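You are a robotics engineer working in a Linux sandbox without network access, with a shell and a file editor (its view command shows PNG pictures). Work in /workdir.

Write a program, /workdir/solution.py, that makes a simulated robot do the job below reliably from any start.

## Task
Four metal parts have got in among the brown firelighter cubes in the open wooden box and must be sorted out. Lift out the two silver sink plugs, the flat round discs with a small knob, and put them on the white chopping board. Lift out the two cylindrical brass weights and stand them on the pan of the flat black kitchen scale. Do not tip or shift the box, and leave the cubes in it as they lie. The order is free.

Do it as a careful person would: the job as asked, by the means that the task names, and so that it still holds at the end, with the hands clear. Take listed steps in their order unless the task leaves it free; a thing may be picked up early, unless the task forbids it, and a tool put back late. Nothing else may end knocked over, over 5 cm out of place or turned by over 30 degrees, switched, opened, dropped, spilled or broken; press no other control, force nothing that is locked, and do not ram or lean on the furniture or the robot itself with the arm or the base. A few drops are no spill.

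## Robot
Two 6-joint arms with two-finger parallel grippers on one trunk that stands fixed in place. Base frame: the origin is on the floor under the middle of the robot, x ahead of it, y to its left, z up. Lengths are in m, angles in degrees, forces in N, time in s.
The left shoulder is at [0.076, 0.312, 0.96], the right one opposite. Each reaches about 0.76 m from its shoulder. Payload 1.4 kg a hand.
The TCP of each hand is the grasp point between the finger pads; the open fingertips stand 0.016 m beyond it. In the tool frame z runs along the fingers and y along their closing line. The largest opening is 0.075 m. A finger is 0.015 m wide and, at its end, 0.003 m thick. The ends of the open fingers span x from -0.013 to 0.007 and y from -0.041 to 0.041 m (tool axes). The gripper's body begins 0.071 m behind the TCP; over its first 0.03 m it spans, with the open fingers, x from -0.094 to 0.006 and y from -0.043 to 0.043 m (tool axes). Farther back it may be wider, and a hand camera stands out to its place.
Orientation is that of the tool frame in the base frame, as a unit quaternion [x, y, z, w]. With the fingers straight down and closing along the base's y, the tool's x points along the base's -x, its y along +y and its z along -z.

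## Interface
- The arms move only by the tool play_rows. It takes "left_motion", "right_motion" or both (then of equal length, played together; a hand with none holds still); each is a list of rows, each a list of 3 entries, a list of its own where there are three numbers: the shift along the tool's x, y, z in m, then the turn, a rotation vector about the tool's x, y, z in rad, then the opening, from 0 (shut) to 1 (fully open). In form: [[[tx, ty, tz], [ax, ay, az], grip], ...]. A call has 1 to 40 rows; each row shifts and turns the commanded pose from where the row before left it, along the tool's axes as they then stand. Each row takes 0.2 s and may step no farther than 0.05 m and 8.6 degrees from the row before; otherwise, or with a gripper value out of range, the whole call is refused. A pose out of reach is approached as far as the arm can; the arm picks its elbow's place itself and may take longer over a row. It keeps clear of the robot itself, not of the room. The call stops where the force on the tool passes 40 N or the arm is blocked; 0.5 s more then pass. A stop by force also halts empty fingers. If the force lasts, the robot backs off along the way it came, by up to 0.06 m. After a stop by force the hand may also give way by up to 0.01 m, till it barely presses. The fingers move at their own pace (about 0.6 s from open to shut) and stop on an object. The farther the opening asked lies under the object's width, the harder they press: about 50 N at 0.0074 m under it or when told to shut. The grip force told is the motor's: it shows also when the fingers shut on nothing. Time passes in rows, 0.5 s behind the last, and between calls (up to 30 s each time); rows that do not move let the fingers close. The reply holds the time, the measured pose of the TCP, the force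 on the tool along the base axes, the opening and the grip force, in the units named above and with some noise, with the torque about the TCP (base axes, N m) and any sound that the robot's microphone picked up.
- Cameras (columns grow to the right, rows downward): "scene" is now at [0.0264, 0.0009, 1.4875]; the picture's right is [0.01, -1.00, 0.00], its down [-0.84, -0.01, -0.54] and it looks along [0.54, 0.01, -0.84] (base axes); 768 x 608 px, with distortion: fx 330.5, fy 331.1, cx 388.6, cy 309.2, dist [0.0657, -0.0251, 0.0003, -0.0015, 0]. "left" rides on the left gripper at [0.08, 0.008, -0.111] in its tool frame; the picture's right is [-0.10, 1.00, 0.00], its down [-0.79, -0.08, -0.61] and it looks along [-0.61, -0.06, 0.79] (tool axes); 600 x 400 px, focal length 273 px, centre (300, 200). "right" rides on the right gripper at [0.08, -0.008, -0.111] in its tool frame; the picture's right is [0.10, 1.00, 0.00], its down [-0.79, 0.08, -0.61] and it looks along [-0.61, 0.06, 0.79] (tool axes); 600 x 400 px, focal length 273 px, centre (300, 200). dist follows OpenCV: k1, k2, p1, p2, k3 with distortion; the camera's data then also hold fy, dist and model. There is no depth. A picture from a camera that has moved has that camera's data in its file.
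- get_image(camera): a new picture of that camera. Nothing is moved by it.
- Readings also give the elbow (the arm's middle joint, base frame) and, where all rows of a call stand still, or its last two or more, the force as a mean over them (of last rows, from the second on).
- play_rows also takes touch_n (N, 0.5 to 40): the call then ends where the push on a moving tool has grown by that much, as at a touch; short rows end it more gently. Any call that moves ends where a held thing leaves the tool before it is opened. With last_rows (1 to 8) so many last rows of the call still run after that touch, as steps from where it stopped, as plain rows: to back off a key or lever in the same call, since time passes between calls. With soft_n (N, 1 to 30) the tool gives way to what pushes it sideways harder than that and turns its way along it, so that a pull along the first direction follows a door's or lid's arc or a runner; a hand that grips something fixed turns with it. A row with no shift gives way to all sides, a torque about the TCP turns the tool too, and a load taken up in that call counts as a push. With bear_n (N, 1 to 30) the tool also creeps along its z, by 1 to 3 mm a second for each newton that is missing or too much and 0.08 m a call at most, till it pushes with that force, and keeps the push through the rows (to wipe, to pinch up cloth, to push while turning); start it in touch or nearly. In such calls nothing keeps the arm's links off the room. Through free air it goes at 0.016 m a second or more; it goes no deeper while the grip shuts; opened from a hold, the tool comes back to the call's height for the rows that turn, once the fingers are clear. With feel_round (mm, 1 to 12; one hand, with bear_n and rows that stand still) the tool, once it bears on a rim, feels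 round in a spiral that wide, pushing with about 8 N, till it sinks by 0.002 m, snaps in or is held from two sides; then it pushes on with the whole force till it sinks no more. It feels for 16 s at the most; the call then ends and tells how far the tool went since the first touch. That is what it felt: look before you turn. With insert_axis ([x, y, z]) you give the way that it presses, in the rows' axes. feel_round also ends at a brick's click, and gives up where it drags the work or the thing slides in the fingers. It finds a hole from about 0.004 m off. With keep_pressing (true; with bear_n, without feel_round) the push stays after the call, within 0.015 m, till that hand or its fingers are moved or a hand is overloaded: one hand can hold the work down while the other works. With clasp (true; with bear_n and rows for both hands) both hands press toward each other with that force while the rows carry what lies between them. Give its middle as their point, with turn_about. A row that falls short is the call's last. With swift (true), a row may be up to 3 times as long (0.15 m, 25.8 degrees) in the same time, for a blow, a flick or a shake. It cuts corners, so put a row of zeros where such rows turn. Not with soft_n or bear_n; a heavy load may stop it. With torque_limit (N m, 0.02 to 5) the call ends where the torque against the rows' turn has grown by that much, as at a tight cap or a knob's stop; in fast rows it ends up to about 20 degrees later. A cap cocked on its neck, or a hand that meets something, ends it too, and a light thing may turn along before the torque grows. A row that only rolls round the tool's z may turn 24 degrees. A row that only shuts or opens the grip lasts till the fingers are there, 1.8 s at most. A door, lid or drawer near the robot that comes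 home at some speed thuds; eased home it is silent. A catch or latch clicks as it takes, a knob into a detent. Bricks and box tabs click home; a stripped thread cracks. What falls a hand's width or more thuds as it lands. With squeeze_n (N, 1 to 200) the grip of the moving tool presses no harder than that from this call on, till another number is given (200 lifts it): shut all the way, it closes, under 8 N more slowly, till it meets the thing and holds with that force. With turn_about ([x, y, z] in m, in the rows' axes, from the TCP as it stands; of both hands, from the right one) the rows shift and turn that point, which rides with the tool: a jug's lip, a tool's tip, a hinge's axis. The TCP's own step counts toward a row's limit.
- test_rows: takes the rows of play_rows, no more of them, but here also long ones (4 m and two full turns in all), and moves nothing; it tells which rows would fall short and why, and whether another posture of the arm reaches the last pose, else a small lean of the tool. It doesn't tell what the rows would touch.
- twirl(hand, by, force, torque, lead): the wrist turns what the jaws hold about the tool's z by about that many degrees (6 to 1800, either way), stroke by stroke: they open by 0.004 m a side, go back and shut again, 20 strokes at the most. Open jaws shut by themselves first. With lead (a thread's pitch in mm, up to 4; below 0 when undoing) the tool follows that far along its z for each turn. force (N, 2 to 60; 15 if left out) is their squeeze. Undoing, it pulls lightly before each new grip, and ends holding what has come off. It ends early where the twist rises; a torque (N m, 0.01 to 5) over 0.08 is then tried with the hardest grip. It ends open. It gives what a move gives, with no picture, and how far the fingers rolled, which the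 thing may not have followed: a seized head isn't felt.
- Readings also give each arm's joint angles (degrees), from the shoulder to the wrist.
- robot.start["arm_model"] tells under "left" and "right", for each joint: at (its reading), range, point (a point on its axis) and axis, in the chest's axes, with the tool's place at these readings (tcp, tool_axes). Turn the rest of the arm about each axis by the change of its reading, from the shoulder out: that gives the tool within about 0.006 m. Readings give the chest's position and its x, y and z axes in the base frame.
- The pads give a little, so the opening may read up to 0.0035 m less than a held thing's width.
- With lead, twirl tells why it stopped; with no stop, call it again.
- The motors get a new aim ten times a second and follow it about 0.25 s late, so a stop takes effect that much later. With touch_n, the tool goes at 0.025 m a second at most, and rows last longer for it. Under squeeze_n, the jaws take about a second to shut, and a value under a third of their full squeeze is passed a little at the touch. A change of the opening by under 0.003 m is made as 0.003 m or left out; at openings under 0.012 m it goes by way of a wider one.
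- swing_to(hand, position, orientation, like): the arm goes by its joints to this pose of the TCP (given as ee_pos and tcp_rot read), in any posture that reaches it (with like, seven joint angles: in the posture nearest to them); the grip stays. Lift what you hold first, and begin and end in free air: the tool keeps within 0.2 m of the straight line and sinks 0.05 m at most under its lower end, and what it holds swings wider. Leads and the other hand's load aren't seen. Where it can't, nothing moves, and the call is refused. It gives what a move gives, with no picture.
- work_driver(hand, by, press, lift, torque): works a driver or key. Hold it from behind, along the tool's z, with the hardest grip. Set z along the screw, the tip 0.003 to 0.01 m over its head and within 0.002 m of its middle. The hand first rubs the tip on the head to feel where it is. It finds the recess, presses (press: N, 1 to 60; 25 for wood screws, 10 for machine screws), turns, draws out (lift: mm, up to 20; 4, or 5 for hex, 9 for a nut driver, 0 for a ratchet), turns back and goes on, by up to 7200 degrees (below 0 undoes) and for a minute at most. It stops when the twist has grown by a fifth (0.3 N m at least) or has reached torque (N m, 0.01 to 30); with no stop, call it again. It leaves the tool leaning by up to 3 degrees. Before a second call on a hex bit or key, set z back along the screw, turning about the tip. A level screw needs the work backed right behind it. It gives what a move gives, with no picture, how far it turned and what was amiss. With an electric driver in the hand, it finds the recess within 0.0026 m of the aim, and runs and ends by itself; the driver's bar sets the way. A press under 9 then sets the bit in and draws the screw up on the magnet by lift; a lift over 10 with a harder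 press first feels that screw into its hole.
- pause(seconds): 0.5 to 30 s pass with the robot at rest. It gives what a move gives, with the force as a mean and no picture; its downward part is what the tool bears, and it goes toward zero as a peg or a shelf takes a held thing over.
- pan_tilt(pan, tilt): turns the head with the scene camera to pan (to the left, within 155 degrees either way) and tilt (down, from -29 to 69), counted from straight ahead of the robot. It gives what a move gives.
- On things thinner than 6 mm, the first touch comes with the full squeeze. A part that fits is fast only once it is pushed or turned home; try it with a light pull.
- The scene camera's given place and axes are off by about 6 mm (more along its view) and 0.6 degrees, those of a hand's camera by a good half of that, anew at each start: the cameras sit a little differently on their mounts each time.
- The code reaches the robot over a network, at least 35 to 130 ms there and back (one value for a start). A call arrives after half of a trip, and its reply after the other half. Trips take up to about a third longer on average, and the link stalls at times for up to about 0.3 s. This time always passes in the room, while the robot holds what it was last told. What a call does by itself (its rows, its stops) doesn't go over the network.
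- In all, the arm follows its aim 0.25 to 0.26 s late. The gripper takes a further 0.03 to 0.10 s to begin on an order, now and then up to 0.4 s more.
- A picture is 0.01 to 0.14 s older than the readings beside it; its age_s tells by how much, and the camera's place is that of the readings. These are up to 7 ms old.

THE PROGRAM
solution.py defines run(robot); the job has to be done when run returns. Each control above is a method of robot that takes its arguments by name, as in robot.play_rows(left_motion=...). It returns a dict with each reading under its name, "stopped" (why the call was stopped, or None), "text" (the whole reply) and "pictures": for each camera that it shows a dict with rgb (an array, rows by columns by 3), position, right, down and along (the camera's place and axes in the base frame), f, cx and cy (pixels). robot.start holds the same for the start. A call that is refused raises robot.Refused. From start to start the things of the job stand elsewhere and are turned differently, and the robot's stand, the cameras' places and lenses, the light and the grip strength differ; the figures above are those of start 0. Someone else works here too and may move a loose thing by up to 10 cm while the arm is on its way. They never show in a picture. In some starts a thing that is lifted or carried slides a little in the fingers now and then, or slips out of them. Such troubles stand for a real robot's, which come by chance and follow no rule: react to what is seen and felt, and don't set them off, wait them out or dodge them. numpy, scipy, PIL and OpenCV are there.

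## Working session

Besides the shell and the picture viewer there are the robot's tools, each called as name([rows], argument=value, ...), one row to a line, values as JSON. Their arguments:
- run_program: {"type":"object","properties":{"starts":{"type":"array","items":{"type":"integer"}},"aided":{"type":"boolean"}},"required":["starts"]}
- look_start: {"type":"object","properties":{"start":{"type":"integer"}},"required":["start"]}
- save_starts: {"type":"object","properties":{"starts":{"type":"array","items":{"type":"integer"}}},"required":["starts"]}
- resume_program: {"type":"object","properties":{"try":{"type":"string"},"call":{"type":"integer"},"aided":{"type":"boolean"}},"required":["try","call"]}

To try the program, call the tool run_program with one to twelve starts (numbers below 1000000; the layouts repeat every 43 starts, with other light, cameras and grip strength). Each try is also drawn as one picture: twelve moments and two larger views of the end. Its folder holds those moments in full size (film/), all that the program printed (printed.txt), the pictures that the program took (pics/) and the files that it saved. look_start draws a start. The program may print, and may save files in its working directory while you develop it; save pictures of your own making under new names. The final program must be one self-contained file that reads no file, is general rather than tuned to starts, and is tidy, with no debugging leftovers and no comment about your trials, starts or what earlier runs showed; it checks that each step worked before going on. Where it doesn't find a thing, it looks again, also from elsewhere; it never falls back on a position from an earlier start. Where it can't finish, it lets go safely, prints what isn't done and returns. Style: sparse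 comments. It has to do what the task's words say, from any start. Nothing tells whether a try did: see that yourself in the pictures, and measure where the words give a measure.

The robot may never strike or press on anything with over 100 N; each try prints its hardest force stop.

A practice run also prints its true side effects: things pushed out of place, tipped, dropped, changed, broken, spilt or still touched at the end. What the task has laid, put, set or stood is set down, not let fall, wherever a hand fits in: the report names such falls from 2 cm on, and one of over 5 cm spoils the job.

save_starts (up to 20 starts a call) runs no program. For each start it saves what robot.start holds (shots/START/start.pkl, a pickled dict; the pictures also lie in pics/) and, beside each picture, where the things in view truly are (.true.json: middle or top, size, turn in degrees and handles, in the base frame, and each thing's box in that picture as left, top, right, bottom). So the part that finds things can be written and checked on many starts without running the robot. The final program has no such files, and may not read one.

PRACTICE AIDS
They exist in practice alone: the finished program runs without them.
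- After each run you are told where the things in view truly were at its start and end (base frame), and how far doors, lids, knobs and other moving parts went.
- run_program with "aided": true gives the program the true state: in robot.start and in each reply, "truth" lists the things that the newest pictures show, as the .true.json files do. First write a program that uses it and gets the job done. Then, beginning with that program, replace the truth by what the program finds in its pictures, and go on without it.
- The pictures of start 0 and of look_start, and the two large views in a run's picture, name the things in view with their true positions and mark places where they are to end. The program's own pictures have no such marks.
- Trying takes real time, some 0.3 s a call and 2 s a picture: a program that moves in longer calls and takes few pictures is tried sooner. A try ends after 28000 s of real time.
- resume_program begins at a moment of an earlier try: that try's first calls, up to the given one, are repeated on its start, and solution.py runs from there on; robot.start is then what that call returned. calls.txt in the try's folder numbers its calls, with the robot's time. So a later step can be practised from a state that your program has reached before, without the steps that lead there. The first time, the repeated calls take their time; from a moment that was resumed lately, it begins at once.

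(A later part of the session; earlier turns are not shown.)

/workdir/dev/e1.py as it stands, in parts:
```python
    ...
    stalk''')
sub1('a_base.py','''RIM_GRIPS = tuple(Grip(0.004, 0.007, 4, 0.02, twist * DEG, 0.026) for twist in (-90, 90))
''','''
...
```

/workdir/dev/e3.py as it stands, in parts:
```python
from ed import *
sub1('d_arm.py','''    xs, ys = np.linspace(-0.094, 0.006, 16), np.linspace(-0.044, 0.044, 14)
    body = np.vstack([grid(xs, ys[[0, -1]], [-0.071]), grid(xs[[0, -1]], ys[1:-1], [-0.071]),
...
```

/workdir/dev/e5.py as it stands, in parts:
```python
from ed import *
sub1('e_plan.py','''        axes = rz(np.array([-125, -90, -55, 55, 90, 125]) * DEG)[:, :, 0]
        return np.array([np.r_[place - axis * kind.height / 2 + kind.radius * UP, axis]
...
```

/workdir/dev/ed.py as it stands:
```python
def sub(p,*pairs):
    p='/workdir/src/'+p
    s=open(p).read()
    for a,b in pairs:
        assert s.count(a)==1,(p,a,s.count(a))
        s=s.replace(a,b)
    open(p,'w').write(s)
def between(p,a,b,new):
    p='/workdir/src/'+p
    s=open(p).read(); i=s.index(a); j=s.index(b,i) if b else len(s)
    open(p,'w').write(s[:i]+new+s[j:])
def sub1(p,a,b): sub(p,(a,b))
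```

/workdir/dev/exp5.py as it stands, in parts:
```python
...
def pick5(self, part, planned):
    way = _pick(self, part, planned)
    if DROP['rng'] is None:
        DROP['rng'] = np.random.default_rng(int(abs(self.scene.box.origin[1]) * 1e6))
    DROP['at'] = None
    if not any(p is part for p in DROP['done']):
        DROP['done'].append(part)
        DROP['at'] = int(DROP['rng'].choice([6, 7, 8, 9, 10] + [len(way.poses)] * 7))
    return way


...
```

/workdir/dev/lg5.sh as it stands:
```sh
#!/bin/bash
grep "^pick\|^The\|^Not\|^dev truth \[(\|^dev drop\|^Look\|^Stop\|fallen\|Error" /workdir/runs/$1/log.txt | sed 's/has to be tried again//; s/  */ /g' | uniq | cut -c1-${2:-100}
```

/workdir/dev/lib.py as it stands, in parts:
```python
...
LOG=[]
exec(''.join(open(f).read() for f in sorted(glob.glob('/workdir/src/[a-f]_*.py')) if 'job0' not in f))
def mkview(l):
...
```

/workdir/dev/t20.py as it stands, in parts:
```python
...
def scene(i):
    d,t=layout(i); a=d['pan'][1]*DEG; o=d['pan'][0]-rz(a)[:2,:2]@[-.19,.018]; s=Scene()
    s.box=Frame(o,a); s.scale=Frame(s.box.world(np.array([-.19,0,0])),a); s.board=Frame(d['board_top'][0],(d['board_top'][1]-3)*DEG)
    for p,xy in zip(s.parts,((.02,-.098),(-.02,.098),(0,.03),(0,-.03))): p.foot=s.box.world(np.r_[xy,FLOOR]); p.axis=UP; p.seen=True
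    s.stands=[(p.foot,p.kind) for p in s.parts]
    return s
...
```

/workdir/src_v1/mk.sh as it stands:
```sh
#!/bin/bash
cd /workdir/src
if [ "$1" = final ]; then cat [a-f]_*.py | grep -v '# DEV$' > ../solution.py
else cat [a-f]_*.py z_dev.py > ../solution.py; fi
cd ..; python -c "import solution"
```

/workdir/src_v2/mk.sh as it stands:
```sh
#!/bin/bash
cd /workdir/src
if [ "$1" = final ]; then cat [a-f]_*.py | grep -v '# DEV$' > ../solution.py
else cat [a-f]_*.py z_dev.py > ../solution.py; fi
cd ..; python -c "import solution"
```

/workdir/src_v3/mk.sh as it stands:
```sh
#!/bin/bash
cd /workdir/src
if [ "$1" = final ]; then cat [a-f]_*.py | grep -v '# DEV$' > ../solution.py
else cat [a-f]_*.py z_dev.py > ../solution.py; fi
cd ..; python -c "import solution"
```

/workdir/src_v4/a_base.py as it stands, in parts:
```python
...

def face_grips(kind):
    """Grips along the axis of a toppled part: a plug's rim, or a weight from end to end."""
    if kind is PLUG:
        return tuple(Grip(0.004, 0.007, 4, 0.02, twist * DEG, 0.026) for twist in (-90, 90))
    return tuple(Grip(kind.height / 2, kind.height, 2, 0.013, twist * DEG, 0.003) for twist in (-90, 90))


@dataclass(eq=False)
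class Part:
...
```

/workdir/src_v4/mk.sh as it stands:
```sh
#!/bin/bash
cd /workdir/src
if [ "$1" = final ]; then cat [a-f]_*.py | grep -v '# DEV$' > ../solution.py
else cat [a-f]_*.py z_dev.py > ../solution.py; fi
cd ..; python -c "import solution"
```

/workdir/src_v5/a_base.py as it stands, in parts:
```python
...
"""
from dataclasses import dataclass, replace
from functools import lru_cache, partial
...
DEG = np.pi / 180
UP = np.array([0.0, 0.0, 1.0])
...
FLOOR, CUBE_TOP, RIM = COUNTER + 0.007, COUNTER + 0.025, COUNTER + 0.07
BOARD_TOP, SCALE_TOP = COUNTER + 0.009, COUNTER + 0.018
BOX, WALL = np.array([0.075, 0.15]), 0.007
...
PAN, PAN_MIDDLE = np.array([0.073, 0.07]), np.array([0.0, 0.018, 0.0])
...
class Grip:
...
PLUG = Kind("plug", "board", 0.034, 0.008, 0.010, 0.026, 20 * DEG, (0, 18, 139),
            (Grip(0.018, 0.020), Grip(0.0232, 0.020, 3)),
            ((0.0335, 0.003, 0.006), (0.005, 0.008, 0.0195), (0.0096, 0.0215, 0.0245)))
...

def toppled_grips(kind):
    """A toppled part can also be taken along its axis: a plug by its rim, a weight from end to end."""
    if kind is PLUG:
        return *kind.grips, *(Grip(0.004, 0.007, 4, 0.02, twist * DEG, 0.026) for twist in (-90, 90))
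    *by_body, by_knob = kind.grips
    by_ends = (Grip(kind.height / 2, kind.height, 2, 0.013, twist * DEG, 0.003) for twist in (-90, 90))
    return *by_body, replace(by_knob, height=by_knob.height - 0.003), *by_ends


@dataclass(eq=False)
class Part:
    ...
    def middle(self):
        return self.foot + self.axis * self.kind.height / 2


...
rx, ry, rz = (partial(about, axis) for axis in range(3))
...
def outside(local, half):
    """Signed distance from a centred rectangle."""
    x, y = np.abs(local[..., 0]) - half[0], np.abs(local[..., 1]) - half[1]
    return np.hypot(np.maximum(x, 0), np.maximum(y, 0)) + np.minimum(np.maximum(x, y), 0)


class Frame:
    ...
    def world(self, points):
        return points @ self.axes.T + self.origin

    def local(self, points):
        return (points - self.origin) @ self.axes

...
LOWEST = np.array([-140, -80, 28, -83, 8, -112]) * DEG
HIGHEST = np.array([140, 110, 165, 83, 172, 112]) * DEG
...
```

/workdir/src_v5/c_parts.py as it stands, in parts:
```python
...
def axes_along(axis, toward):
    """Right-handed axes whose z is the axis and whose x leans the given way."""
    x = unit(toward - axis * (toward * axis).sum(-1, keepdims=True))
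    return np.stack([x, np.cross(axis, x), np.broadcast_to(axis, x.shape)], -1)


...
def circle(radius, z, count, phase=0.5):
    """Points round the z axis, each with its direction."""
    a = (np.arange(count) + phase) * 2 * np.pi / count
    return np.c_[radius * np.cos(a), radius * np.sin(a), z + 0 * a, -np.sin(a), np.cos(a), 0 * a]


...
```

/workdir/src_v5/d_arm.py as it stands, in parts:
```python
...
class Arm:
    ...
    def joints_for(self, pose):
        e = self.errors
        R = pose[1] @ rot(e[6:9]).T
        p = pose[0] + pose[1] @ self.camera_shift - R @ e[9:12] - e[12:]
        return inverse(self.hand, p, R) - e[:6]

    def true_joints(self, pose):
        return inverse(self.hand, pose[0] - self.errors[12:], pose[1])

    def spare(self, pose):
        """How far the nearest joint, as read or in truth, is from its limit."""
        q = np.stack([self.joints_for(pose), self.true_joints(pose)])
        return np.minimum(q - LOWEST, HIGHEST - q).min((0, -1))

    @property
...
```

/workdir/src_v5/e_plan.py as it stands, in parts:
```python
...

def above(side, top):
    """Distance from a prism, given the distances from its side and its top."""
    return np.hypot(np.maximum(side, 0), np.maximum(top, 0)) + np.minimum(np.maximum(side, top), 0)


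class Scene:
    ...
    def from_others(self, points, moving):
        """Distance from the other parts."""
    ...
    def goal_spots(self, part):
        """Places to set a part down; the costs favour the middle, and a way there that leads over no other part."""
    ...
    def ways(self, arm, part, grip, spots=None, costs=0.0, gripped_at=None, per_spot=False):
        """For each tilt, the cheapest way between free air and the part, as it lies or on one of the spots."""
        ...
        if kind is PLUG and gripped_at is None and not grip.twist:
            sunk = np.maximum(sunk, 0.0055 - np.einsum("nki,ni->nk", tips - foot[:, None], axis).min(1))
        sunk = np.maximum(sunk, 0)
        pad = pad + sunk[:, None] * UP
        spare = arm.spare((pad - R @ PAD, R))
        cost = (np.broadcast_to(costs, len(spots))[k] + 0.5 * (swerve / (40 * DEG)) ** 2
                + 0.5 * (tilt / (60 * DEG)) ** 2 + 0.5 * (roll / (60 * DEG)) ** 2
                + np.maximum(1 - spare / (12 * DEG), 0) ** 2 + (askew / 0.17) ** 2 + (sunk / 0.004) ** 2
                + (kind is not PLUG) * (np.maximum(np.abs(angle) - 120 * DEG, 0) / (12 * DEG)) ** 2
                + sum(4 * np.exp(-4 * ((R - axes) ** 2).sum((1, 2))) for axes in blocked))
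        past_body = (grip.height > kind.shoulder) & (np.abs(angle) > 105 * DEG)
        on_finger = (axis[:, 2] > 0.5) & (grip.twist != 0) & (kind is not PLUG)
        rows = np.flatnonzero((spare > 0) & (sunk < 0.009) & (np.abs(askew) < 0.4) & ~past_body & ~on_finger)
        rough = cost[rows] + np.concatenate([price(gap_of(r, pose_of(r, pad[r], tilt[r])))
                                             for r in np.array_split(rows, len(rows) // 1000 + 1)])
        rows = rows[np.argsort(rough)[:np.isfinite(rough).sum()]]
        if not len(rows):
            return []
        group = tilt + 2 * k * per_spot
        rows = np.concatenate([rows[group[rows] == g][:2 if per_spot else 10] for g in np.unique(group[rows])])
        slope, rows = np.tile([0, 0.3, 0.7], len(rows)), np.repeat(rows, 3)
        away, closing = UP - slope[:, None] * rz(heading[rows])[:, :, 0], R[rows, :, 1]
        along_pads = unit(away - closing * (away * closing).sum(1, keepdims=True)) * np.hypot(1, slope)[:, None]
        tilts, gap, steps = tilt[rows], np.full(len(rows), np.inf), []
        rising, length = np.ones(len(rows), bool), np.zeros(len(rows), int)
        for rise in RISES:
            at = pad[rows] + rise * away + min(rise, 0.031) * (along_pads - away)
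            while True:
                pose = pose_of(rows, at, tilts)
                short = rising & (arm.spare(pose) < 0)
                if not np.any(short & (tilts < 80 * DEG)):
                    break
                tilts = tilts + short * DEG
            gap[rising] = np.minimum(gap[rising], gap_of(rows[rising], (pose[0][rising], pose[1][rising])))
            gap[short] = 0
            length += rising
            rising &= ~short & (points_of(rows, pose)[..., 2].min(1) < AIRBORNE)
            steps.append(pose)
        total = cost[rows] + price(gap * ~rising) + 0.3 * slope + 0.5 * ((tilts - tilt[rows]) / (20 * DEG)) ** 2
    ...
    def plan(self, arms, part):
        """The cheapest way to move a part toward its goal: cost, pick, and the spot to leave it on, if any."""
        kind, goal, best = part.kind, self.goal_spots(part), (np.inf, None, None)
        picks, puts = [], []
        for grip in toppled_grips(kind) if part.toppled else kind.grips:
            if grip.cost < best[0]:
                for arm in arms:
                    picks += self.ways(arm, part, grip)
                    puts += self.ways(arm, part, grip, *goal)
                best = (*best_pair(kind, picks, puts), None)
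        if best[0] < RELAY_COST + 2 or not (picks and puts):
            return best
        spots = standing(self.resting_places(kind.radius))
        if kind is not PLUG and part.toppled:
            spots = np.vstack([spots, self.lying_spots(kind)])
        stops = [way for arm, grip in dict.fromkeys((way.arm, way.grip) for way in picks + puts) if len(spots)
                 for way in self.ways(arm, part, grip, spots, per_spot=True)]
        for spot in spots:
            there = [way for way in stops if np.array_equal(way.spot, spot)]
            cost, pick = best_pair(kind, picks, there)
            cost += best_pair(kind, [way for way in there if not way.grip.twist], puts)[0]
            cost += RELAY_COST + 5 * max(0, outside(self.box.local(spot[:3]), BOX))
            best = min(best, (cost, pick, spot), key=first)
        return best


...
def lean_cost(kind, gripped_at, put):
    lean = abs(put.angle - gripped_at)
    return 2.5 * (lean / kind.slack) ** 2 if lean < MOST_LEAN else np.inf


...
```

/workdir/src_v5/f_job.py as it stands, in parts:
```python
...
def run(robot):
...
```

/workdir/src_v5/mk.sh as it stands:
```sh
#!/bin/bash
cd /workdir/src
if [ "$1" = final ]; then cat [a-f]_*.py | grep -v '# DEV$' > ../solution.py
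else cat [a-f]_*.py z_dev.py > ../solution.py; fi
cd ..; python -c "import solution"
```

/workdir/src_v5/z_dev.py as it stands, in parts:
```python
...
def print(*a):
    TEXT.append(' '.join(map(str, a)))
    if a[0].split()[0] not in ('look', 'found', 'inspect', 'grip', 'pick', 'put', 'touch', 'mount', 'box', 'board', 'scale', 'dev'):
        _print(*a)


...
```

```bash
cd /workdir/dev; python3 - <<'EOF'
from ed import *
between('a_base.py', 'def toppled_grips(kind):', '@dataclass(eq=False)', '''def face_grips(kind):
    """Grips along the axis of a toppled part: a plug's rim, or a weight from end to end."""
    if kind is PLUG:
        return tuple(Grip(0.004, 0.007, 4, 0.02, twist * DEG, 0.026) for twist in (-90, 90))
    return tuple(Grip(kind.height / 2, kind.height, 2, 0.013, twist * DEG, 0.003) for twist in (-90, 90))


''')
sub1('a_base.py', 'from dataclasses import dataclass, replace', 'from dataclasses import dataclass')
sub1('e_plan.py', '''        for grip in toppled_grips(kind) if part.toppled else kind.grips:
''', '''        for grip in kind.grips + (face_grips(kind) if part.toppled else ()):
''')
sub1('e_plan.py', '''                + (kind is not PLUG) * (np.maximum(np.abs(angle) - 120 * DEG, 0) / (12 * DEG)) ** 2
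                + sum(4 * np.exp(-4 * ((R - axes) ** 2).sum((1, 2))) for axes in blocked))
''', '''                + sum(4 * np.exp(-4 * ((R - axes) ** 2).sum((1, 2))) for axes in blocked))
        if kind is not PLUG:  # a lying weight rolls out of fingers that close on a slant
            cost += (axis[:, 2] < 0.5) * (R[:, 2, 1] / 0.38) ** 4 + (np.maximum(np.abs(angle) - 2.1, 0) / 0.2) ** 2
''')
EOF
cat > t92.py <<'EOF'
from t20 import *
import lib
mode,seed,N=sys.argv[1],int(sys.argv[2]),int(sys.argv[3])
rng=np.random.default_rng(seed)
for n in range(N):
    i=rng.choice([k for k in range(43) if k not in (12,19,34)]); s=scene(i)
    for p,xy in zip(s.parts[2:],((0,.03),(0,-.03))): p.foot=s.box.world(np.r_[xy,FLOOR])
    k=2+(rng.random()<0.65); p=s.parts[k]; kind=p.kind; s.stands=[(p.foot,p.kind)]
    moved=rng.random(4)<0.6; yaw=rng.uniform(0,6.283); d=rz(rng.uniform(0,6.283))[:2,0]; dist=abs(rng.normal(0,0.04)); u=rng.uniform(-.04,.04,2)
    for q,m in zip(s.parts,moved):
        if q is not p and m:
            ws=[w for a in arms for w in s.ways(a,q,q.kind.grips[-1 if q.kind is not PLUG else 0],*s.goal_spots(q))]
            if ws: s.stands.append((q.foot,q.kind)); q.foot=min(ws,key=lambda w:w.cost).spot[:3]; q.laid=True
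    ax=rz(yaw)[:,0]
    def foot_at(xy): return s.box.world(np.r_[xy,FLOOR])-ax*kind.height/2+kind.radius*UP
    pts=np.vstack([circle(r,z,24)[:,:3] for r,*zs in kind.profile for z in zs])@axes_along(ax,np.array([.6,.8,.01])).T
    def gap(xy): return min(-outside(s.box.local(foot_at(xy)+pts),BOX-WALL).max(),s.from_others(foot_at(xy)+pts,p).min())
    xy=s.box.local(p.foot)[:2]
    for t in np.arange(0,dist,0.001):
        if gap(xy+d*0.001)<0.001: break
        xy=xy+d*0.001
    p.foot=foot_at(xy) if mode=='box' else s.scale.world(np.r_[u,SCALE_TOP+kind.radius]+PAN_MIDDLE)-ax*kind.height/2
    p.axis,p.dropped=ax,True
    t=time.time(); line=f'{i:2d} {kind.name[:1]} {p.middle[:2].round(2)} yaw {(yaw/DEG+180)%360-180:4.0f}:'
    for step in range(5):
        c,w,spot=s.plan(arms,p)
        if w is None: line+=' STUCK'; break
        R=w.poses[0][1]; g='E' if w.grip.twist else 'bbk'[kind.grips.index(w.grip)]
        goal=(s.goal_spots(p) if spot is None else (spot[None],0.0))
        u=min(s.ways(w.arm,p,w.grip,*goal,w.angle),key=lambda u:u.cost+lean_cost(p.kind,w.angle,u),default=None)
        if u is None: line+=f' {g} NOPUT'; break
        line+=f' [{c:.0f} {w.arm.hand[0]}{g} i{np.arcsin(abs(R[2,1]))/DEG:.0f} a{w.angle/DEG:.0f}>{u.angle/DEG:.0f} {"goal" if spot is None else "stand" if spot[5]>.5 else "lie"}{"" if spot is None else "B" if outside(s.box.local(spot[:3]),BOX)<0 else "O"}]'
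        p.foot,p.axis=u.spot[:3],u.spot[3:]
        if spot is None: break
    print(line,round(time.time()-t),flush=True)
EOF
export OMP_NUM_THREADS=1 OPENBLAS_NUM_THREADS=1; (timeout 560 python3 t92.py box 1 20 > /tmp/o1 2>&1 &) ; timeout 560 python3 t92.py pan 2 12 > /tmp/o2 2>&1; sleep 5; cat /tmp/o1; echo; cat /tmp/o2
```

```text
20 l [0.5  0.14] yaw  -62: [28 lb i5 a96>64 goal] 25
22 s [0.67 0.1 ] yaw   48: [37 lE i3 a90>85 lieO] [26 rE i1 a90>86 lieO] [19 rk i10 a90>68 goal] 100
 2 s [0.49 0.23] yaw  100: [32 lE i2 a90>88 lieO] [10 lb i25 a65>58 goal] 37
11 l [ 0.47 -0.05] yaw  165: [22 rb i6 a-75>-76 lieO] [15 rk i8 a89>68 goal] 99
35 l [0.5  0.05] yaw  -65: [16 rk i16 a90>68 goal] 25
10 s [0.49 0.2 ] yaw  170: [32 lE i4 a90>92 lieO] [9 lb i24 a64>58 goal] 35
17 s [0.5  0.17] yaw   54: [23 lk i6 a95>66 goal] 40
36 s [0.41 0.15] yaw -122: [25 lE i2 a90>90 lieO] [18 rk i2 a90>66 goal] 160

36 s [0.59 0.11] yaw   68: [8 lb i23 a63>56 goal] 72
10 s [0.71 0.17] yaw  -12: STUCK 2
25 l [ 0.72 -0.13] yaw -110: [14 rk i37 a60>60 goal] 57
22 l [ 0.73 -0.02] yaw -146: [34 rb i34 a-19>2 standO] [7 rk i0 a60>66 goal] 36
 3 s [0.68 0.12] yaw   36: [37 lE i10 a90>83 lieO] [22 lk i18 a86>68 goal] 69
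36 l [0.63 0.1 ] yaw  147: [23 lb i5 a-50>-53 lieO] [9 lb i19 a75>58 goal] 156
 6 s [0.71 0.09] yaw -137: STUCK 1
 4 s [0.65 0.09] yaw -160: [35 lb i36 a74>50 goal] 24
 3 s [0.72 0.16] yaw   -7: [54 lb i25 a142>136 lieO] [25 rk i35 a81>68 goal] 71
 0 s [0.7  0.12] yaw  159: [95 lk i42 a-49>-58 lieO] [20 lk i33 a76>66 goal] 38
```

```bash
cd /workdir/dev; python3 - <<'EOF'
from ed import *
sub1('e_plan.py', '''            cost += (axis[:, 2] < 0.5) * (R[:, 2, 1] / 0.38) ** 4 + (np.maximum(np.abs(angle) - 2.1, 0) / 0.2) ** 2
''', '''            slant = (axis[:, 2] < 0.5) * np.arcsin(np.abs(R[:, 2, 1]))
            cost += beyond(slant, 24 * DEG, 3 * DEG) + beyond(np.abs(angle), 120 * DEG, 12 * DEG)
''')
sub1('e_plan.py', '''def above(side, top):''', '''def beyond(value, limit, scale):
    """A cost that grows with the square of the excess."""
    return (np.maximum(value - limit, 0) / scale) ** 2


def above(side, top):''')
EOF
sed -i 's/^rng=np.random.default_rng(seed)/rng=np.random.default_rng(seed)\nif len(sys.argv)>4: lib.SWERVES=np.arange(-88,89,8)*DEG/' t92.py
export OMP_NUM_THREADS=1 OPENBLAS_NUM_THREADS=1; cat > t93.py <<'EOF'
import cProfile,pstats,sys
sys.argv=['x','box','1','1']
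cProfile.run(open('t92.py').read(),'/tmp/prof')
pstats.Stats('/tmp/prof').sort_stats('cumtime').print_stats(16)
EOF
python3 t93.py | cut -c1-140 | tail -26
```

```text
Thu Dec 31 02:51:11 2026    /tmp/prof

         3527193 function calls (3512189 primitive calls) in 27.835 seconds

   Ordered by: cumulative time
   List reduced from 2294 to 16 due to restriction <16>

   ncalls  tottime  percall  cumtime  percall filename:lineno(function)
    392/1    0.026    0.000   27.850   27.850 {built-in method builtins.exec}
       33    0.382    0.012   26.239    0.795 <string>:1064(ways)
        1    0.183    0.183   25.284   25.284 <string>:1160(plan)
      477    0.121    0.000   21.911    0.046 <string>:1102(gap_of)
      487    1.183    0.002   18.616    0.038 <string>:995(clearance)
      508    3.709    0.007   11.317    0.022 <string>:983(from_others)
     5950    7.207    0.001    7.207    0.001 <string>:951(above)
   272163    4.185    0.000    4.185    0.000 {method 'reduce' of 'numpy.ufunc' objects}
     1599    0.005    0.000    3.234    0.002 {method 'sum' of 'numpy.ndarray' objects}
     5423    2.213    0.000    2.213    0.000 <string>:132(outside)
      477    0.940    0.002    2.102    0.004 <string>:1005(from_rim)
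      852    0.430    0.001    2.083    0.002 <string>:1099(points_of)
     4947    1.738    0.000    1.738    0.000 <string>:147(local)
     1737    1.703    0.001    1.711    0.001 <string>:670(placed)
     1335    0.056    0.000    1.690    0.001 <string>:708(spare)
```

```bash
cd /workdir/dev; export OMP_NUM_THREADS=1 OPENBLAS_NUM_THREADS=1; (timeout 570 python3 t92.py box 1 20 > /tmp/o1 2>&1 &) ; timeout 570 python3 t92.py box 1 20 wide > /tmp/o2 2>&1; sleep 2; cat /tmp/o1; echo; cat /tmp/o2
```

```text
20 l [0.5  0.14] yaw  -62: [28 lb i5 a96>64 goal] 26
22 s [0.67 0.1 ] yaw   48: [37 lE i3 a90>85 lieO] [26 rE i1 a90>86 lieO] [19 rk i10 a90>68 goal] 98
 2 s [0.49 0.23] yaw  100: [33 lE i2 a90>88 lieO] [9 lb i25 a65>58 goal] 35
11 l [ 0.47 -0.05] yaw  165: [22 rb i6 a-75>-76 lieO] [15 rk i8 a89>68 goal] 100
35 l [0.5  0.05] yaw  -65: [16 rk i16 a90>68 goal] 30
10 s [0.49 0.2 ] yaw  170: [33 lE i4 a90>92 lieO] [8 lb i24 a64>58 goal] 39
17 s [0.5  0.17] yaw   54: [23 lk i6 a95>66 goal] 40
36 s [0.41 0.15] yaw -122: [25 lE i2 a90>90 lieO] [18 rk i2 a90>66 goal] 176

20 l [0.5  0.14] yaw  -62: [28 lb i5 a96>64 goal] 33
22 s [0.67 0.1 ] yaw   48: [37 lE i3 a90>85 lieO] [26 rE i1 a90>86 lieO] [19 rk i10 a90>68 goal] 124
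 2 s [0.49 0.23] yaw  100: [33 lE i2 a90>88 lieO] [9 lb i25 a65>58 goal] 44
11 l [ 0.47 -0.05] yaw  165: [22 rb i6 a-75>-76 lieO] [15 rk i8 a89>68 goal] 126
35 l [0.5  0.05] yaw  -65: [16 rk i16 a90>68 goal] 31
10 s [0.49 0.2 ] yaw  170: [33 lE i4 a90>92 lieO] [8 lb i24 a64>58 goal] 45
17 s [0.5  0.17] yaw   54: [23 lk i6 a95>66 goal] 54
```

```bash
cd /workdir/dev; export OMP_NUM_THREADS=1 OPENBLAS_NUM_THREADS=1; mkdir -p /tmp/old; cp ../src/*.py /tmp/old/; sed 's#/workdir/src/\[a-f\]#/tmp/old/[a-f]#' lib.py > /tmp/old/lib.py; cp t20.py t85.py layouts.py vis.py /tmp/old/; python3 - <<'EOF'
from ed import *
sub1('d_arm.py', '''    def spare(self, pose):
        """How far the nearest joint, as read or in truth, is from its limit."""
        q = np.stack([self.joints_for(pose), self.true_joints(pose)])
        return np.minimum(q - LOWEST, HIGHEST - q).min((0, -1))
''', '''    def spare(self, pose, bend=0.0):
        """How far the nearest joint, as read or in truth, is from its limit, with some bend kept in the elbow."""
        q = np.stack([self.joints_for(pose), self.true_joints(pose)])
        q[..., 2] -= bend
        return np.minimum(q - LOWEST, HIGHEST - q).min((0, -1))
''')
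sub1('e_plan.py', '''                short = rising & (arm.spare(pose) < 0)
''', '''                short = rising & (arm.spare(pose, (tilts < 70 * DEG) * min(rise / 0.06, 1) * 8 * DEG) < 0)
''')
EOF
(cd /tmp/old; timeout 570 python3 t85.py new > /tmp/o1 2>&1 &) ; timeout 570 python3 t85.py new > /tmp/o2 2>&1; sleep 3; paste -d'\n' /tmp/o1 /tmp/o2 | awk 'NR%2{a=$0;next}{printf "%-52s %s\n",a,$0}'
```

```text
 0 Ll0.5 Hl0.7 Pl1.1 pl5.1r pr1.9                     0 Ll0.5 Hl0.7 Pl1.1 pl5.2r pr1.9
 1 Hl0.2 Ll0.3 Pr0.3 pl3.0                            1 Ll0.2 Hl0.3 Pr0.3 pl3.0
 2 Ll0.5 Hl0.6 Pl1.0 pl5.9                            2 Ll0.5 Hl0.6 Pl1.1 pl5.9
 3 Ll0.5 Hl0.7 Pr2.0 pl4.9r pr0.4                     3 Ll0.5 Hl0.7 Pr2.1 pl4.6r pr0.5
 4 Ll0.6 Hl1.0 Pr1.3 pl5.7r pr2.8*                    4 Ll0.6 Hl1.0 Pr1.3 pl5.8r pr2.9*
 5 Ll0.5 Hl0.8 Pr1.4 pl4.7r pr0.4                     5 Ll0.6 Hl0.8 Pr1.4 pl5.2r pr2.3*
 6 Pr1.3 Ll3.0 Hl5.1 pl5.9                            6 Pr1.4 Ll3.0 pl5.0 Hl5.2
 7 Pr0.9 Hr1.3 pr2.9* Ll3.7                           7 Pr0.9 Hr1.3 pr2.1 Ll3.7
 8 Ll0.6 Hl0.8 Pr1.4 pl4.6r pr0.3                     8 Ll0.6 Hl0.8 Pr1.4 pl4.7r pr0.3
 9 Pr0.5 pr2.4 Hr2.8 Lr5.8                            9 Pr0.5 pr2.8* Hr2.8 Lr5.8
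10 Ll0.5 Pl0.7 Hl1.2 pl5.4r pr2.1                    10 Ll0.5 Hl0.7 Pl0.7 pl5.5r pr2.2
11 Pr0.5 Hr1.0 pr1.7 Lr2.0                           11 Pr0.5 Hr1.0 pr1.8 Lr2.1
12 Pr11.4 STUCK                                      12 Pr11.4 STUCK
13 Ll0.5 Hl0.6 Pl0.7 pl3.9r pr0.3                    13 Ll0.5 Hl0.6 Pl0.7 pl3.9r pr0.4
14 Ll0.4 Hl0.7 Pr0.9 pr1.9                           14 Ll0.4 Hl0.7 Pr1.0 pr2.0
15 Ll0.6 Pr1.3 Hl1.5 pl4.8r pr1.3                    15 Ll0.6 Hl0.9 Pr1.4 pl4.8r pr1.4
```

```bash
ps aux --sort=-%cpu | head -5 | cut -c1-150; cd /workdir; sed -e 's/    if not any(p is part for p in DROP\[.done.\]):/    if part.kind is not PLUG and not any(p is part for p in DROP["done"]):/' -e 's/\[6, 7, 8, 9, 10\] + \[len(way.poses)\] \* 7/[6, 7, 8, 9, 10] * 2 + [len(way.poses)] * 3/' dev/exp5.py > dev/exp8.py; diff dev/exp5.py dev/exp8.py; src/mk.sh; cat dev/exp8.py >> solution.py; python -c "import solution"
```

```text
USER       PID %CPU %MEM    VSZ   RSS TTY      STAT START   TIME COMMAND
root     28691  0.3  0.0      0     0 ?        I    Dec30   1:26 [kdamond.0]
root         1  0.3  0.3  66388 14264 ?        S<Ll Dec29   6:00 /process_api --firecracker-init --addr 0.0.0.0:2024 --max-ws-buffer-size 32768 --bloc
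root        51  0.0  0.0      0     0 ?        S    Dec29   1:06 [kswapd0]
17c17
<     if not any(p is part for p in DROP['done']):
---
>     if part.kind is not PLUG and not any(p is part for p in DROP["done"]):
19c19
<         DROP['at'] = int(DROP['rng'].choice([6, 7, 8, 9, 10] + [len(way.poses)] * 7))
---
>         DROP['at'] = int(DROP['rng'].choice([6, 7, 8, 9, 10] * 2 + [len(way.poses)] * 3))
```

run_program(starts=[26,24,20,14], aided=true)

```text
start 26: the program ran to its end; ended at 725 s after 470 calls; force stops 0; side effects: none; picture: runs/055_start26/film.png
truly, at the start (base frame, m): plug middle [0.515, 0.128, 0.93], turned 90.0 degrees; chopping board top [0.72, -0.285, 0.919], turned 90.0 degrees; plug middle [0.555, -0.068, 0.93], turned 90.0 degrees; two hundred gram weight middle [0.535, 0.0, 0.94], turned 90.0 degrees; kitchen scale pan top [0.725, 0.012, 0.928], turned 180.0 degrees; hundred gram weight middle [0.535, 0.06, 0.935], turned 90.0 degrees; firelighter cube middle [0.58, 0.13, 0.926], turned 90.0 degrees; kindling box middle [0.535, 0.03, 0.945], turned -180.0 degrees; firelighter cube middle [0.58, 0.06, 0.926], turned 90.0 degrees; kitchen scale tare button middle [0.67, 0.116, 0.929], slid to -0.0 (shut 0.0, open 0.002)
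truly, at the end (base frame, m): plug middle [0.615, -0.223, 0.932], turned 80.0 degrees; chopping board top [0.72, -0.285, 0.919], turned 90.0 degrees; plug middle [0.613, -0.329, 0.932], turned 102.0 degrees; two hundred gram weight middle [0.691, -0.019, 0.951], turned 97.0 degrees; kitchen scale pan top [0.725, 0.012, 0.928], turned 180.0 degrees; hundred gram weight middle [0.682, 0.038, 0.946], turned 70.0 degrees
truly, parts that move: kitchen scale tare button slides from 0 (shut) to 2 (open) mm: -0 at the start, -0 to -0 on the way, -0 at the end; island chest top drawer slides from 0 (shut) to 440 (open) mm: 0 at the start, 0 to 0 on the way, 0 at the end

start 24: the program ran to its end; ended at 738 s after 531 calls; force stops 0; side effects: none; picture: runs/055_start24/film.png
truly, at the start (base frame, m): plug middle [0.47, 0.26, 0.93], turned 90.0 degrees; chopping board top [0.624, -0.182, 0.919], turned 107.0 degrees; plug middle [0.51, 0.064, 0.93], turned 90.0 degrees; two hundred gram weight middle [0.49, 0.132, 0.94], turned 90.0 degrees; kitchen scale pan top [0.68, 0.144, 0.928], turned -180.0 degrees; hundred gram weight middle [0.49, 0.192, 0.935], turned 90.0 degrees; chopping board middle [0.624, -0.182, 0.914], turned 104.0 degrees; firelighter cube middle [0.535, 0.262, 0.926], turned 90.0 degrees; island chest top drawer middle [0.61, -0.116, 0.785], slid to 0.0 (shut 0.0, open 0.44); firelighter cube middle [0.445, 0.132, 0.926], turned 90.0 degrees; kindling box middle [0.49, 0.162, 0.945], turned -180.0 degrees; firelighter cube middle [0.535, 0.192, 0.926], turned 90.0 degrees; island chest second drawer middle [0.61, -0.116, 0.655], slid to 0.0 (shut 0.0, open 0.44)
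truly, at the end (base frame, m): plug middle [0.618, -0.123, 0.932], turned 77.0 degrees; chopping board top [0.624, -0.182, 0.919], turned 107.0 degrees; plug middle [0.51, -0.153, 0.932], turned 59.0 degrees; two hundred gram weight middle [0.643, 0.111, 0.951], turned 70.0 degrees; kitchen scale pan top [0.68, 0.144, 0.928], turned -180.0 degrees; hundred gram weight middle [0.652, 0.173, 0.946], turned 78.0 degrees; firelighter cube middle [0.535, 0.262, 0.926], turned 90.0 degrees; kindling box middle [0.49, 0.162, 0.945], turned -180.0 degrees; firelighter cube middle [0.445, 0.132, 0.926], turned 90.0 degrees; firelighter cube middle [0.535, 0.192, 0.926], turned 90.0 degrees; kitchen scale tare button middle [0.625, 0.248, 0.929], slid to -0.0 (shut 0.0, open 0.002)
truly, parts that move: island chest top drawer slides from 0 (shut) to 440 (open) mm: 0 at the start, 0 to 0 on the way, 0 at the end; island chest second drawer slides from 0 (shut) to 440 (open) mm: 0 at the start, 0 to 0 on the way, 0 at the end; kitchen scale tare button slides from 0 (shut) to 2 (open) mm: -0 at the start, -0 to -0 on the way, -0 at the end

start 20: the program ran to its end; ended at 701 s after 466 calls; force stops 0; side effects: weight100 was dropped, not set down; picture: runs/055_start20/film.png
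truly, at the start (base frame, m): plug middle [0.47, 0.281, 0.93], turned 90.0 degrees; chopping board top [0.694, -0.183, 0.919], turned 101.0 degrees; plug middle [0.51, 0.085, 0.93], turned 90.0 degrees; two hundred gram weight middle [0.49, 0.153, 0.94], turned 90.0 degrees; kitchen scale pan top [0.68, 0.165, 0.928], turned -180.0 degrees; hundred gram weight middle [0.49, 0.213, 0.935], turned 90.0 degrees; firelighter cube middle [0.445, 0.153, 0.926], turned 90.0 degrees; kindling box middle [0.49, 0.183, 0.945], turned -180.0 degrees; firelighter cube middle [0.535, 0.283, 0.926], turned 90.0 degrees; firelighter cube middle [0.535, 0.213, 0.926], turned 90.0 degrees; kitchen scale tare button middle [0.625, 0.269, 0.929], slid to -0.0 (shut 0.0, open 0.002); kitchen scale middle [0.68, 0.183, 0.919], turned -180.0 degrees
truly, at the end (base frame, m): plug middle [0.688, -0.128, 0.932], turned 53.0 degrees; chopping board top [0.694, -0.183, 0.919], turned 101.0 degrees; plug middle [0.58, -0.139, 0.932], turned 60.0 degrees; two hundred gram weight middle [0.651, 0.194, 0.951], turned 92.0 degrees; kitchen scale pan top [0.683, 0.165, 0.928], turned 180.0 degrees; firelighter cube middle [0.535, 0.283, 0.926], turned 90.0 degrees; kindling box middle [0.49, 0.183, 0.945], turned -180.0 degrees; firelighter cube middle [0.445, 0.153, 0.926], turned 90.0 degrees; firelighter cube middle [0.535, 0.213, 0.926], turned 90.0 degrees; kitchen scale tare button middle [0.628, 0.269, 0.929], slid to -0.0 (shut 0.0, open 0.002)
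truly, parts that move: kitchen scale tare button slides from 0 (shut) to 2 (open) mm: -0 at the start, -0 to -0 on the way, -0 at the end; island chest top drawer slides from 0 (shut) to 440 (open) mm: 0 at the start, 0 to 0 on the way, 0 at the end

start 14: the program ran to its end; ended at 791 s after 495 calls; force stops 0; side effects: none; picture: runs/055_start14/film.png
truly, at the start (base frame, m): plug middle [0.412, 0.178, 0.93], turned 90.0 degrees; chopping board top [0.714, -0.228, 0.919], turned 88.0 degrees; plug middle [0.452, -0.018, 0.93], turned 90.0 degrees; two hundred gram weight middle [0.432, 0.05, 0.94], turned 90.0 degrees; kitchen scale pan top [0.622, 0.062, 0.928], turned 180.0 degrees; hundred gram weight middle [0.432, 0.11, 0.935], turned 90.0 degrees; firelighter cube middle [0.477, 0.18, 0.926], turned 90.0 degrees; kindling box middle [0.432, 0.08, 0.945], turned -180.0 degrees; firelighter cube middle [0.477, 0.11, 0.926], turned 90.0 degrees; firelighter cube middle [0.387, 0.05, 0.926], turned 90.0 degrees; kitchen scale tare button middle [0.567, 0.166, 0.929], slid to -0.0 (shut 0.0, open 0.002); kitchen scale middle [0.622, 0.08, 0.919], turned 180.0 degrees; island chest top drawer middle [0.66, -0.166, 0.785], slid to 0.0 (shut 0.0, open 0.44); chopping board middle [0.714, -0.228, 0.914], turned 85.0 degrees; island chest second drawer middle [0.66, -0.166, 0.655], slid to 0.0 (shut 0.0, open 0.44)
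truly, at the end (base frame, m): plug middle [0.622, -0.16, 0.932], turned 11.0 degrees; chopping board top [0.714, -0.228, 0.919], turned 88.0 degrees; plug middle [0.609, -0.272, 0.932], turned 20.0 degrees; two hundred gram weight middle [0.593, 0.092, 0.951], turned 87.0 degrees; kitchen scale pan top [0.622, 0.062, 0.928], turned 180.0 degrees; hundred gram weight middle [0.601, 0.041, 0.946], turned 111.0 degrees; firelighter cube middle [0.477, 0.18, 0.926], turned 90.0 degrees; firelighter cube middle [0.477, 0.11, 0.926], turned 90.0 degrees; kindling box middle [0.432, 0.08, 0.945], turned 180.0 degrees; kitchen scale tare button middle [0.567, 0.166, 0.929], slid to -0.0 (shut 0.0, open 0.002); firelighter cube middle [0.387, 0.05, 0.926], turned 90.0 degrees
truly, parts that move: kitchen scale tare button slides from 0 (shut) to 2 (open) mm: -0 at the start, -0 to -0 on the way, -0 at the end; island chest top drawer slides from 0 (shut) to 440 (open) mm: 0 at the start, 0 to 0 on the way, 0 at the end; island chest second drawer slides from 0 (shut) to 440 (open) mm: 0 at the start, 0 to 0 on the way, 0 at the end
```

```bash
cd /workdir; for r in 26 24 20 14; do echo == $r; bash dev/lg5.sh 055_start$r 110 | grep -v "pick plug"; done
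```

```text
== 26
pick large weight left (0.044, 0) 56 11 [ 0. -1. 0.]
dev drop at [ 0.529 -0.002 1.063]
The large weight : TEST DROP.
pick small weight left (0.037, 0) 54 11 [-0.5 -1. 0. ]
dev drop at [0.529 0.057 1.031]
The small weight : TEST DROP.
pick large weight right (0.044, 0) 56 11 [1.5 1. 0. ]
dev truth [('two ', [0.683, -0.019, 1.03], 9)]
dev truth [('plug', [0.519, -0.059, 1.042], 15)]
dev truth [('plug', [0.613, -0.223, 1.032], 8)]
pick small weight left (0.037, 0) 54 11 [-1.5 1.5 0. ]
dev truth [('hund', [0.669, 0.031, 1.037], 10)]
== 24
pick small weight left (0.0145, 0) 40 11 [-1. 2. 0.]
The small weight : the left arm stopped: stopped in row 2 (left hand): the held thing left the tool; the comma
pick large weight left (0.016, 0) 40 11 [-1.5 2. 0. ]
The large weight : it is not in the fingers.
dev truth [('plug', [0.513, -0.149, 1.04], 12)]
pick small weight left (0.0145, 0) 38 11 [ 1. -0.5 0. ]
dev truth [('hund', [0.646, 0.171, 1.04], 11)]
pick large weight left (0.016, 0) 40 11 [0.5 1. 0. ]
dev drop at [0.518 0.145 1.032]
The large weight : TEST DROP.
pick large weight left (0.016, 0) 34 11 [-0.5 -0. 0. ]
dev truth [('two ', [0.623, 0.111, 1.036], 13)]
dev truth [('plug', [0.503, 0.067, 1.035], 7)]
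== 20
pick small weight left (0.0145, 0) 38 11 [ 1. -1. 0.]
dev drop at [0.583 0.204 1.056]
The small weight : TEST DROP.
found fallen 0.13 [ 93.3 27.5 910.4] [-0.07 0.03 1. ]
found fallen 0.13 [ 45.2 11.3 930.4] [ 0.1 0.99 -0.08]
pick large weight left (0.016, 0) 38 11 [ 1. -0. 0.]
The large weight : the left arm stopped: stopped in row 2 (left hand): the held thing left the tool; the comma
pick large weight left (0.016, 0) 38 11 [ 0. -0. 0.]
dev truth [('two ', [0.64, 0.193, 1.036], 6)]
dev truth [('plug', [0.559, -0.117, 1.041], 8)]
dev truth [('plug', [0.464, -0.015, 1.028], 6)]
dev truth [('plug', [0.656, -0.132, 1.044], 6)]
found fallen 0.16 [ 86.8 46.8 942.3] [ 0.24 -0.91 -0.33]
found fallen 0.12 [ 46.6 12.7 929.1] [-0.03 1. -0.01]
found fallen 0.15 [ 85.5 37.3 944.6] [ 0.42 -0.54 -0.73]
found fallen 0.11 [ 46.3 13.8 928.8] [-0.06 1. 0.01]
Not done: a small weight is not on the scale.
== 14
pick small weight left (0.0145, 0) 36 11 [-1. 1. 0.]
dev drop at [0.56 0.089 1.042]
The small weight : TEST DROP.
dev truth [('hund', [0.624, 0.055, 0.94], 90)]
found fallen 0.25 [176.1 -20.2 939.8] [ 0.9 -0.44 0.05]
pick large weight left (0.016, 0) 34 11 [ 1.5 -1. 0. ]
dev drop at [0.428 0.046 1.002]
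The large weight : TEST DROP.
dev truth [('hund', [0.624, 0.055, 0.94], 90)]
dev truth [('plug', [0.579, -0.27, 1.035], 13), ('hund', [0.624, 0.055, 0.94], 90)]
dev truth [('hund', [0.624, 0.055, 0.94], 90)]
pick large weight left (0.016, 0) 36 11 [ 0. -0. 0.]
dev truth [('two ', [0.575, 0.089, 1.031], 7), ('hund', [0.624, 0.055, 0.94], 90)]
dev truth [('hund', [0.624, 0.055, 0.94], 90)]
dev truth [('hund', [0.624, 0.055, 0.94], 90)]
found fallen 0.23 [174.1 -18.1 939.8] [ 0.88 -0.47 0.01]
pick small weight right (0.018, -90) 90 11 [-2.3 1.6 -0.7]
dev truth [('hund', [0.462, -0.155, 1.019], 94)]
dev truth [('hund', [0.458, -0.16, 0.922], 90)]
found fallen 0.18 [ 14.6 -225.7 921.8] [ 0.52 -0.85 0. ]
found fallen 0.23 [ 16.9 -224.6 922.5] [ 0.53 -0.85 -0.02]
pick small weight right (0.0145, 0) 71 11 [2.5 1.3 0.2]
dev truth [('hund', [0.598, 0.036, 1.051], 6)]
```

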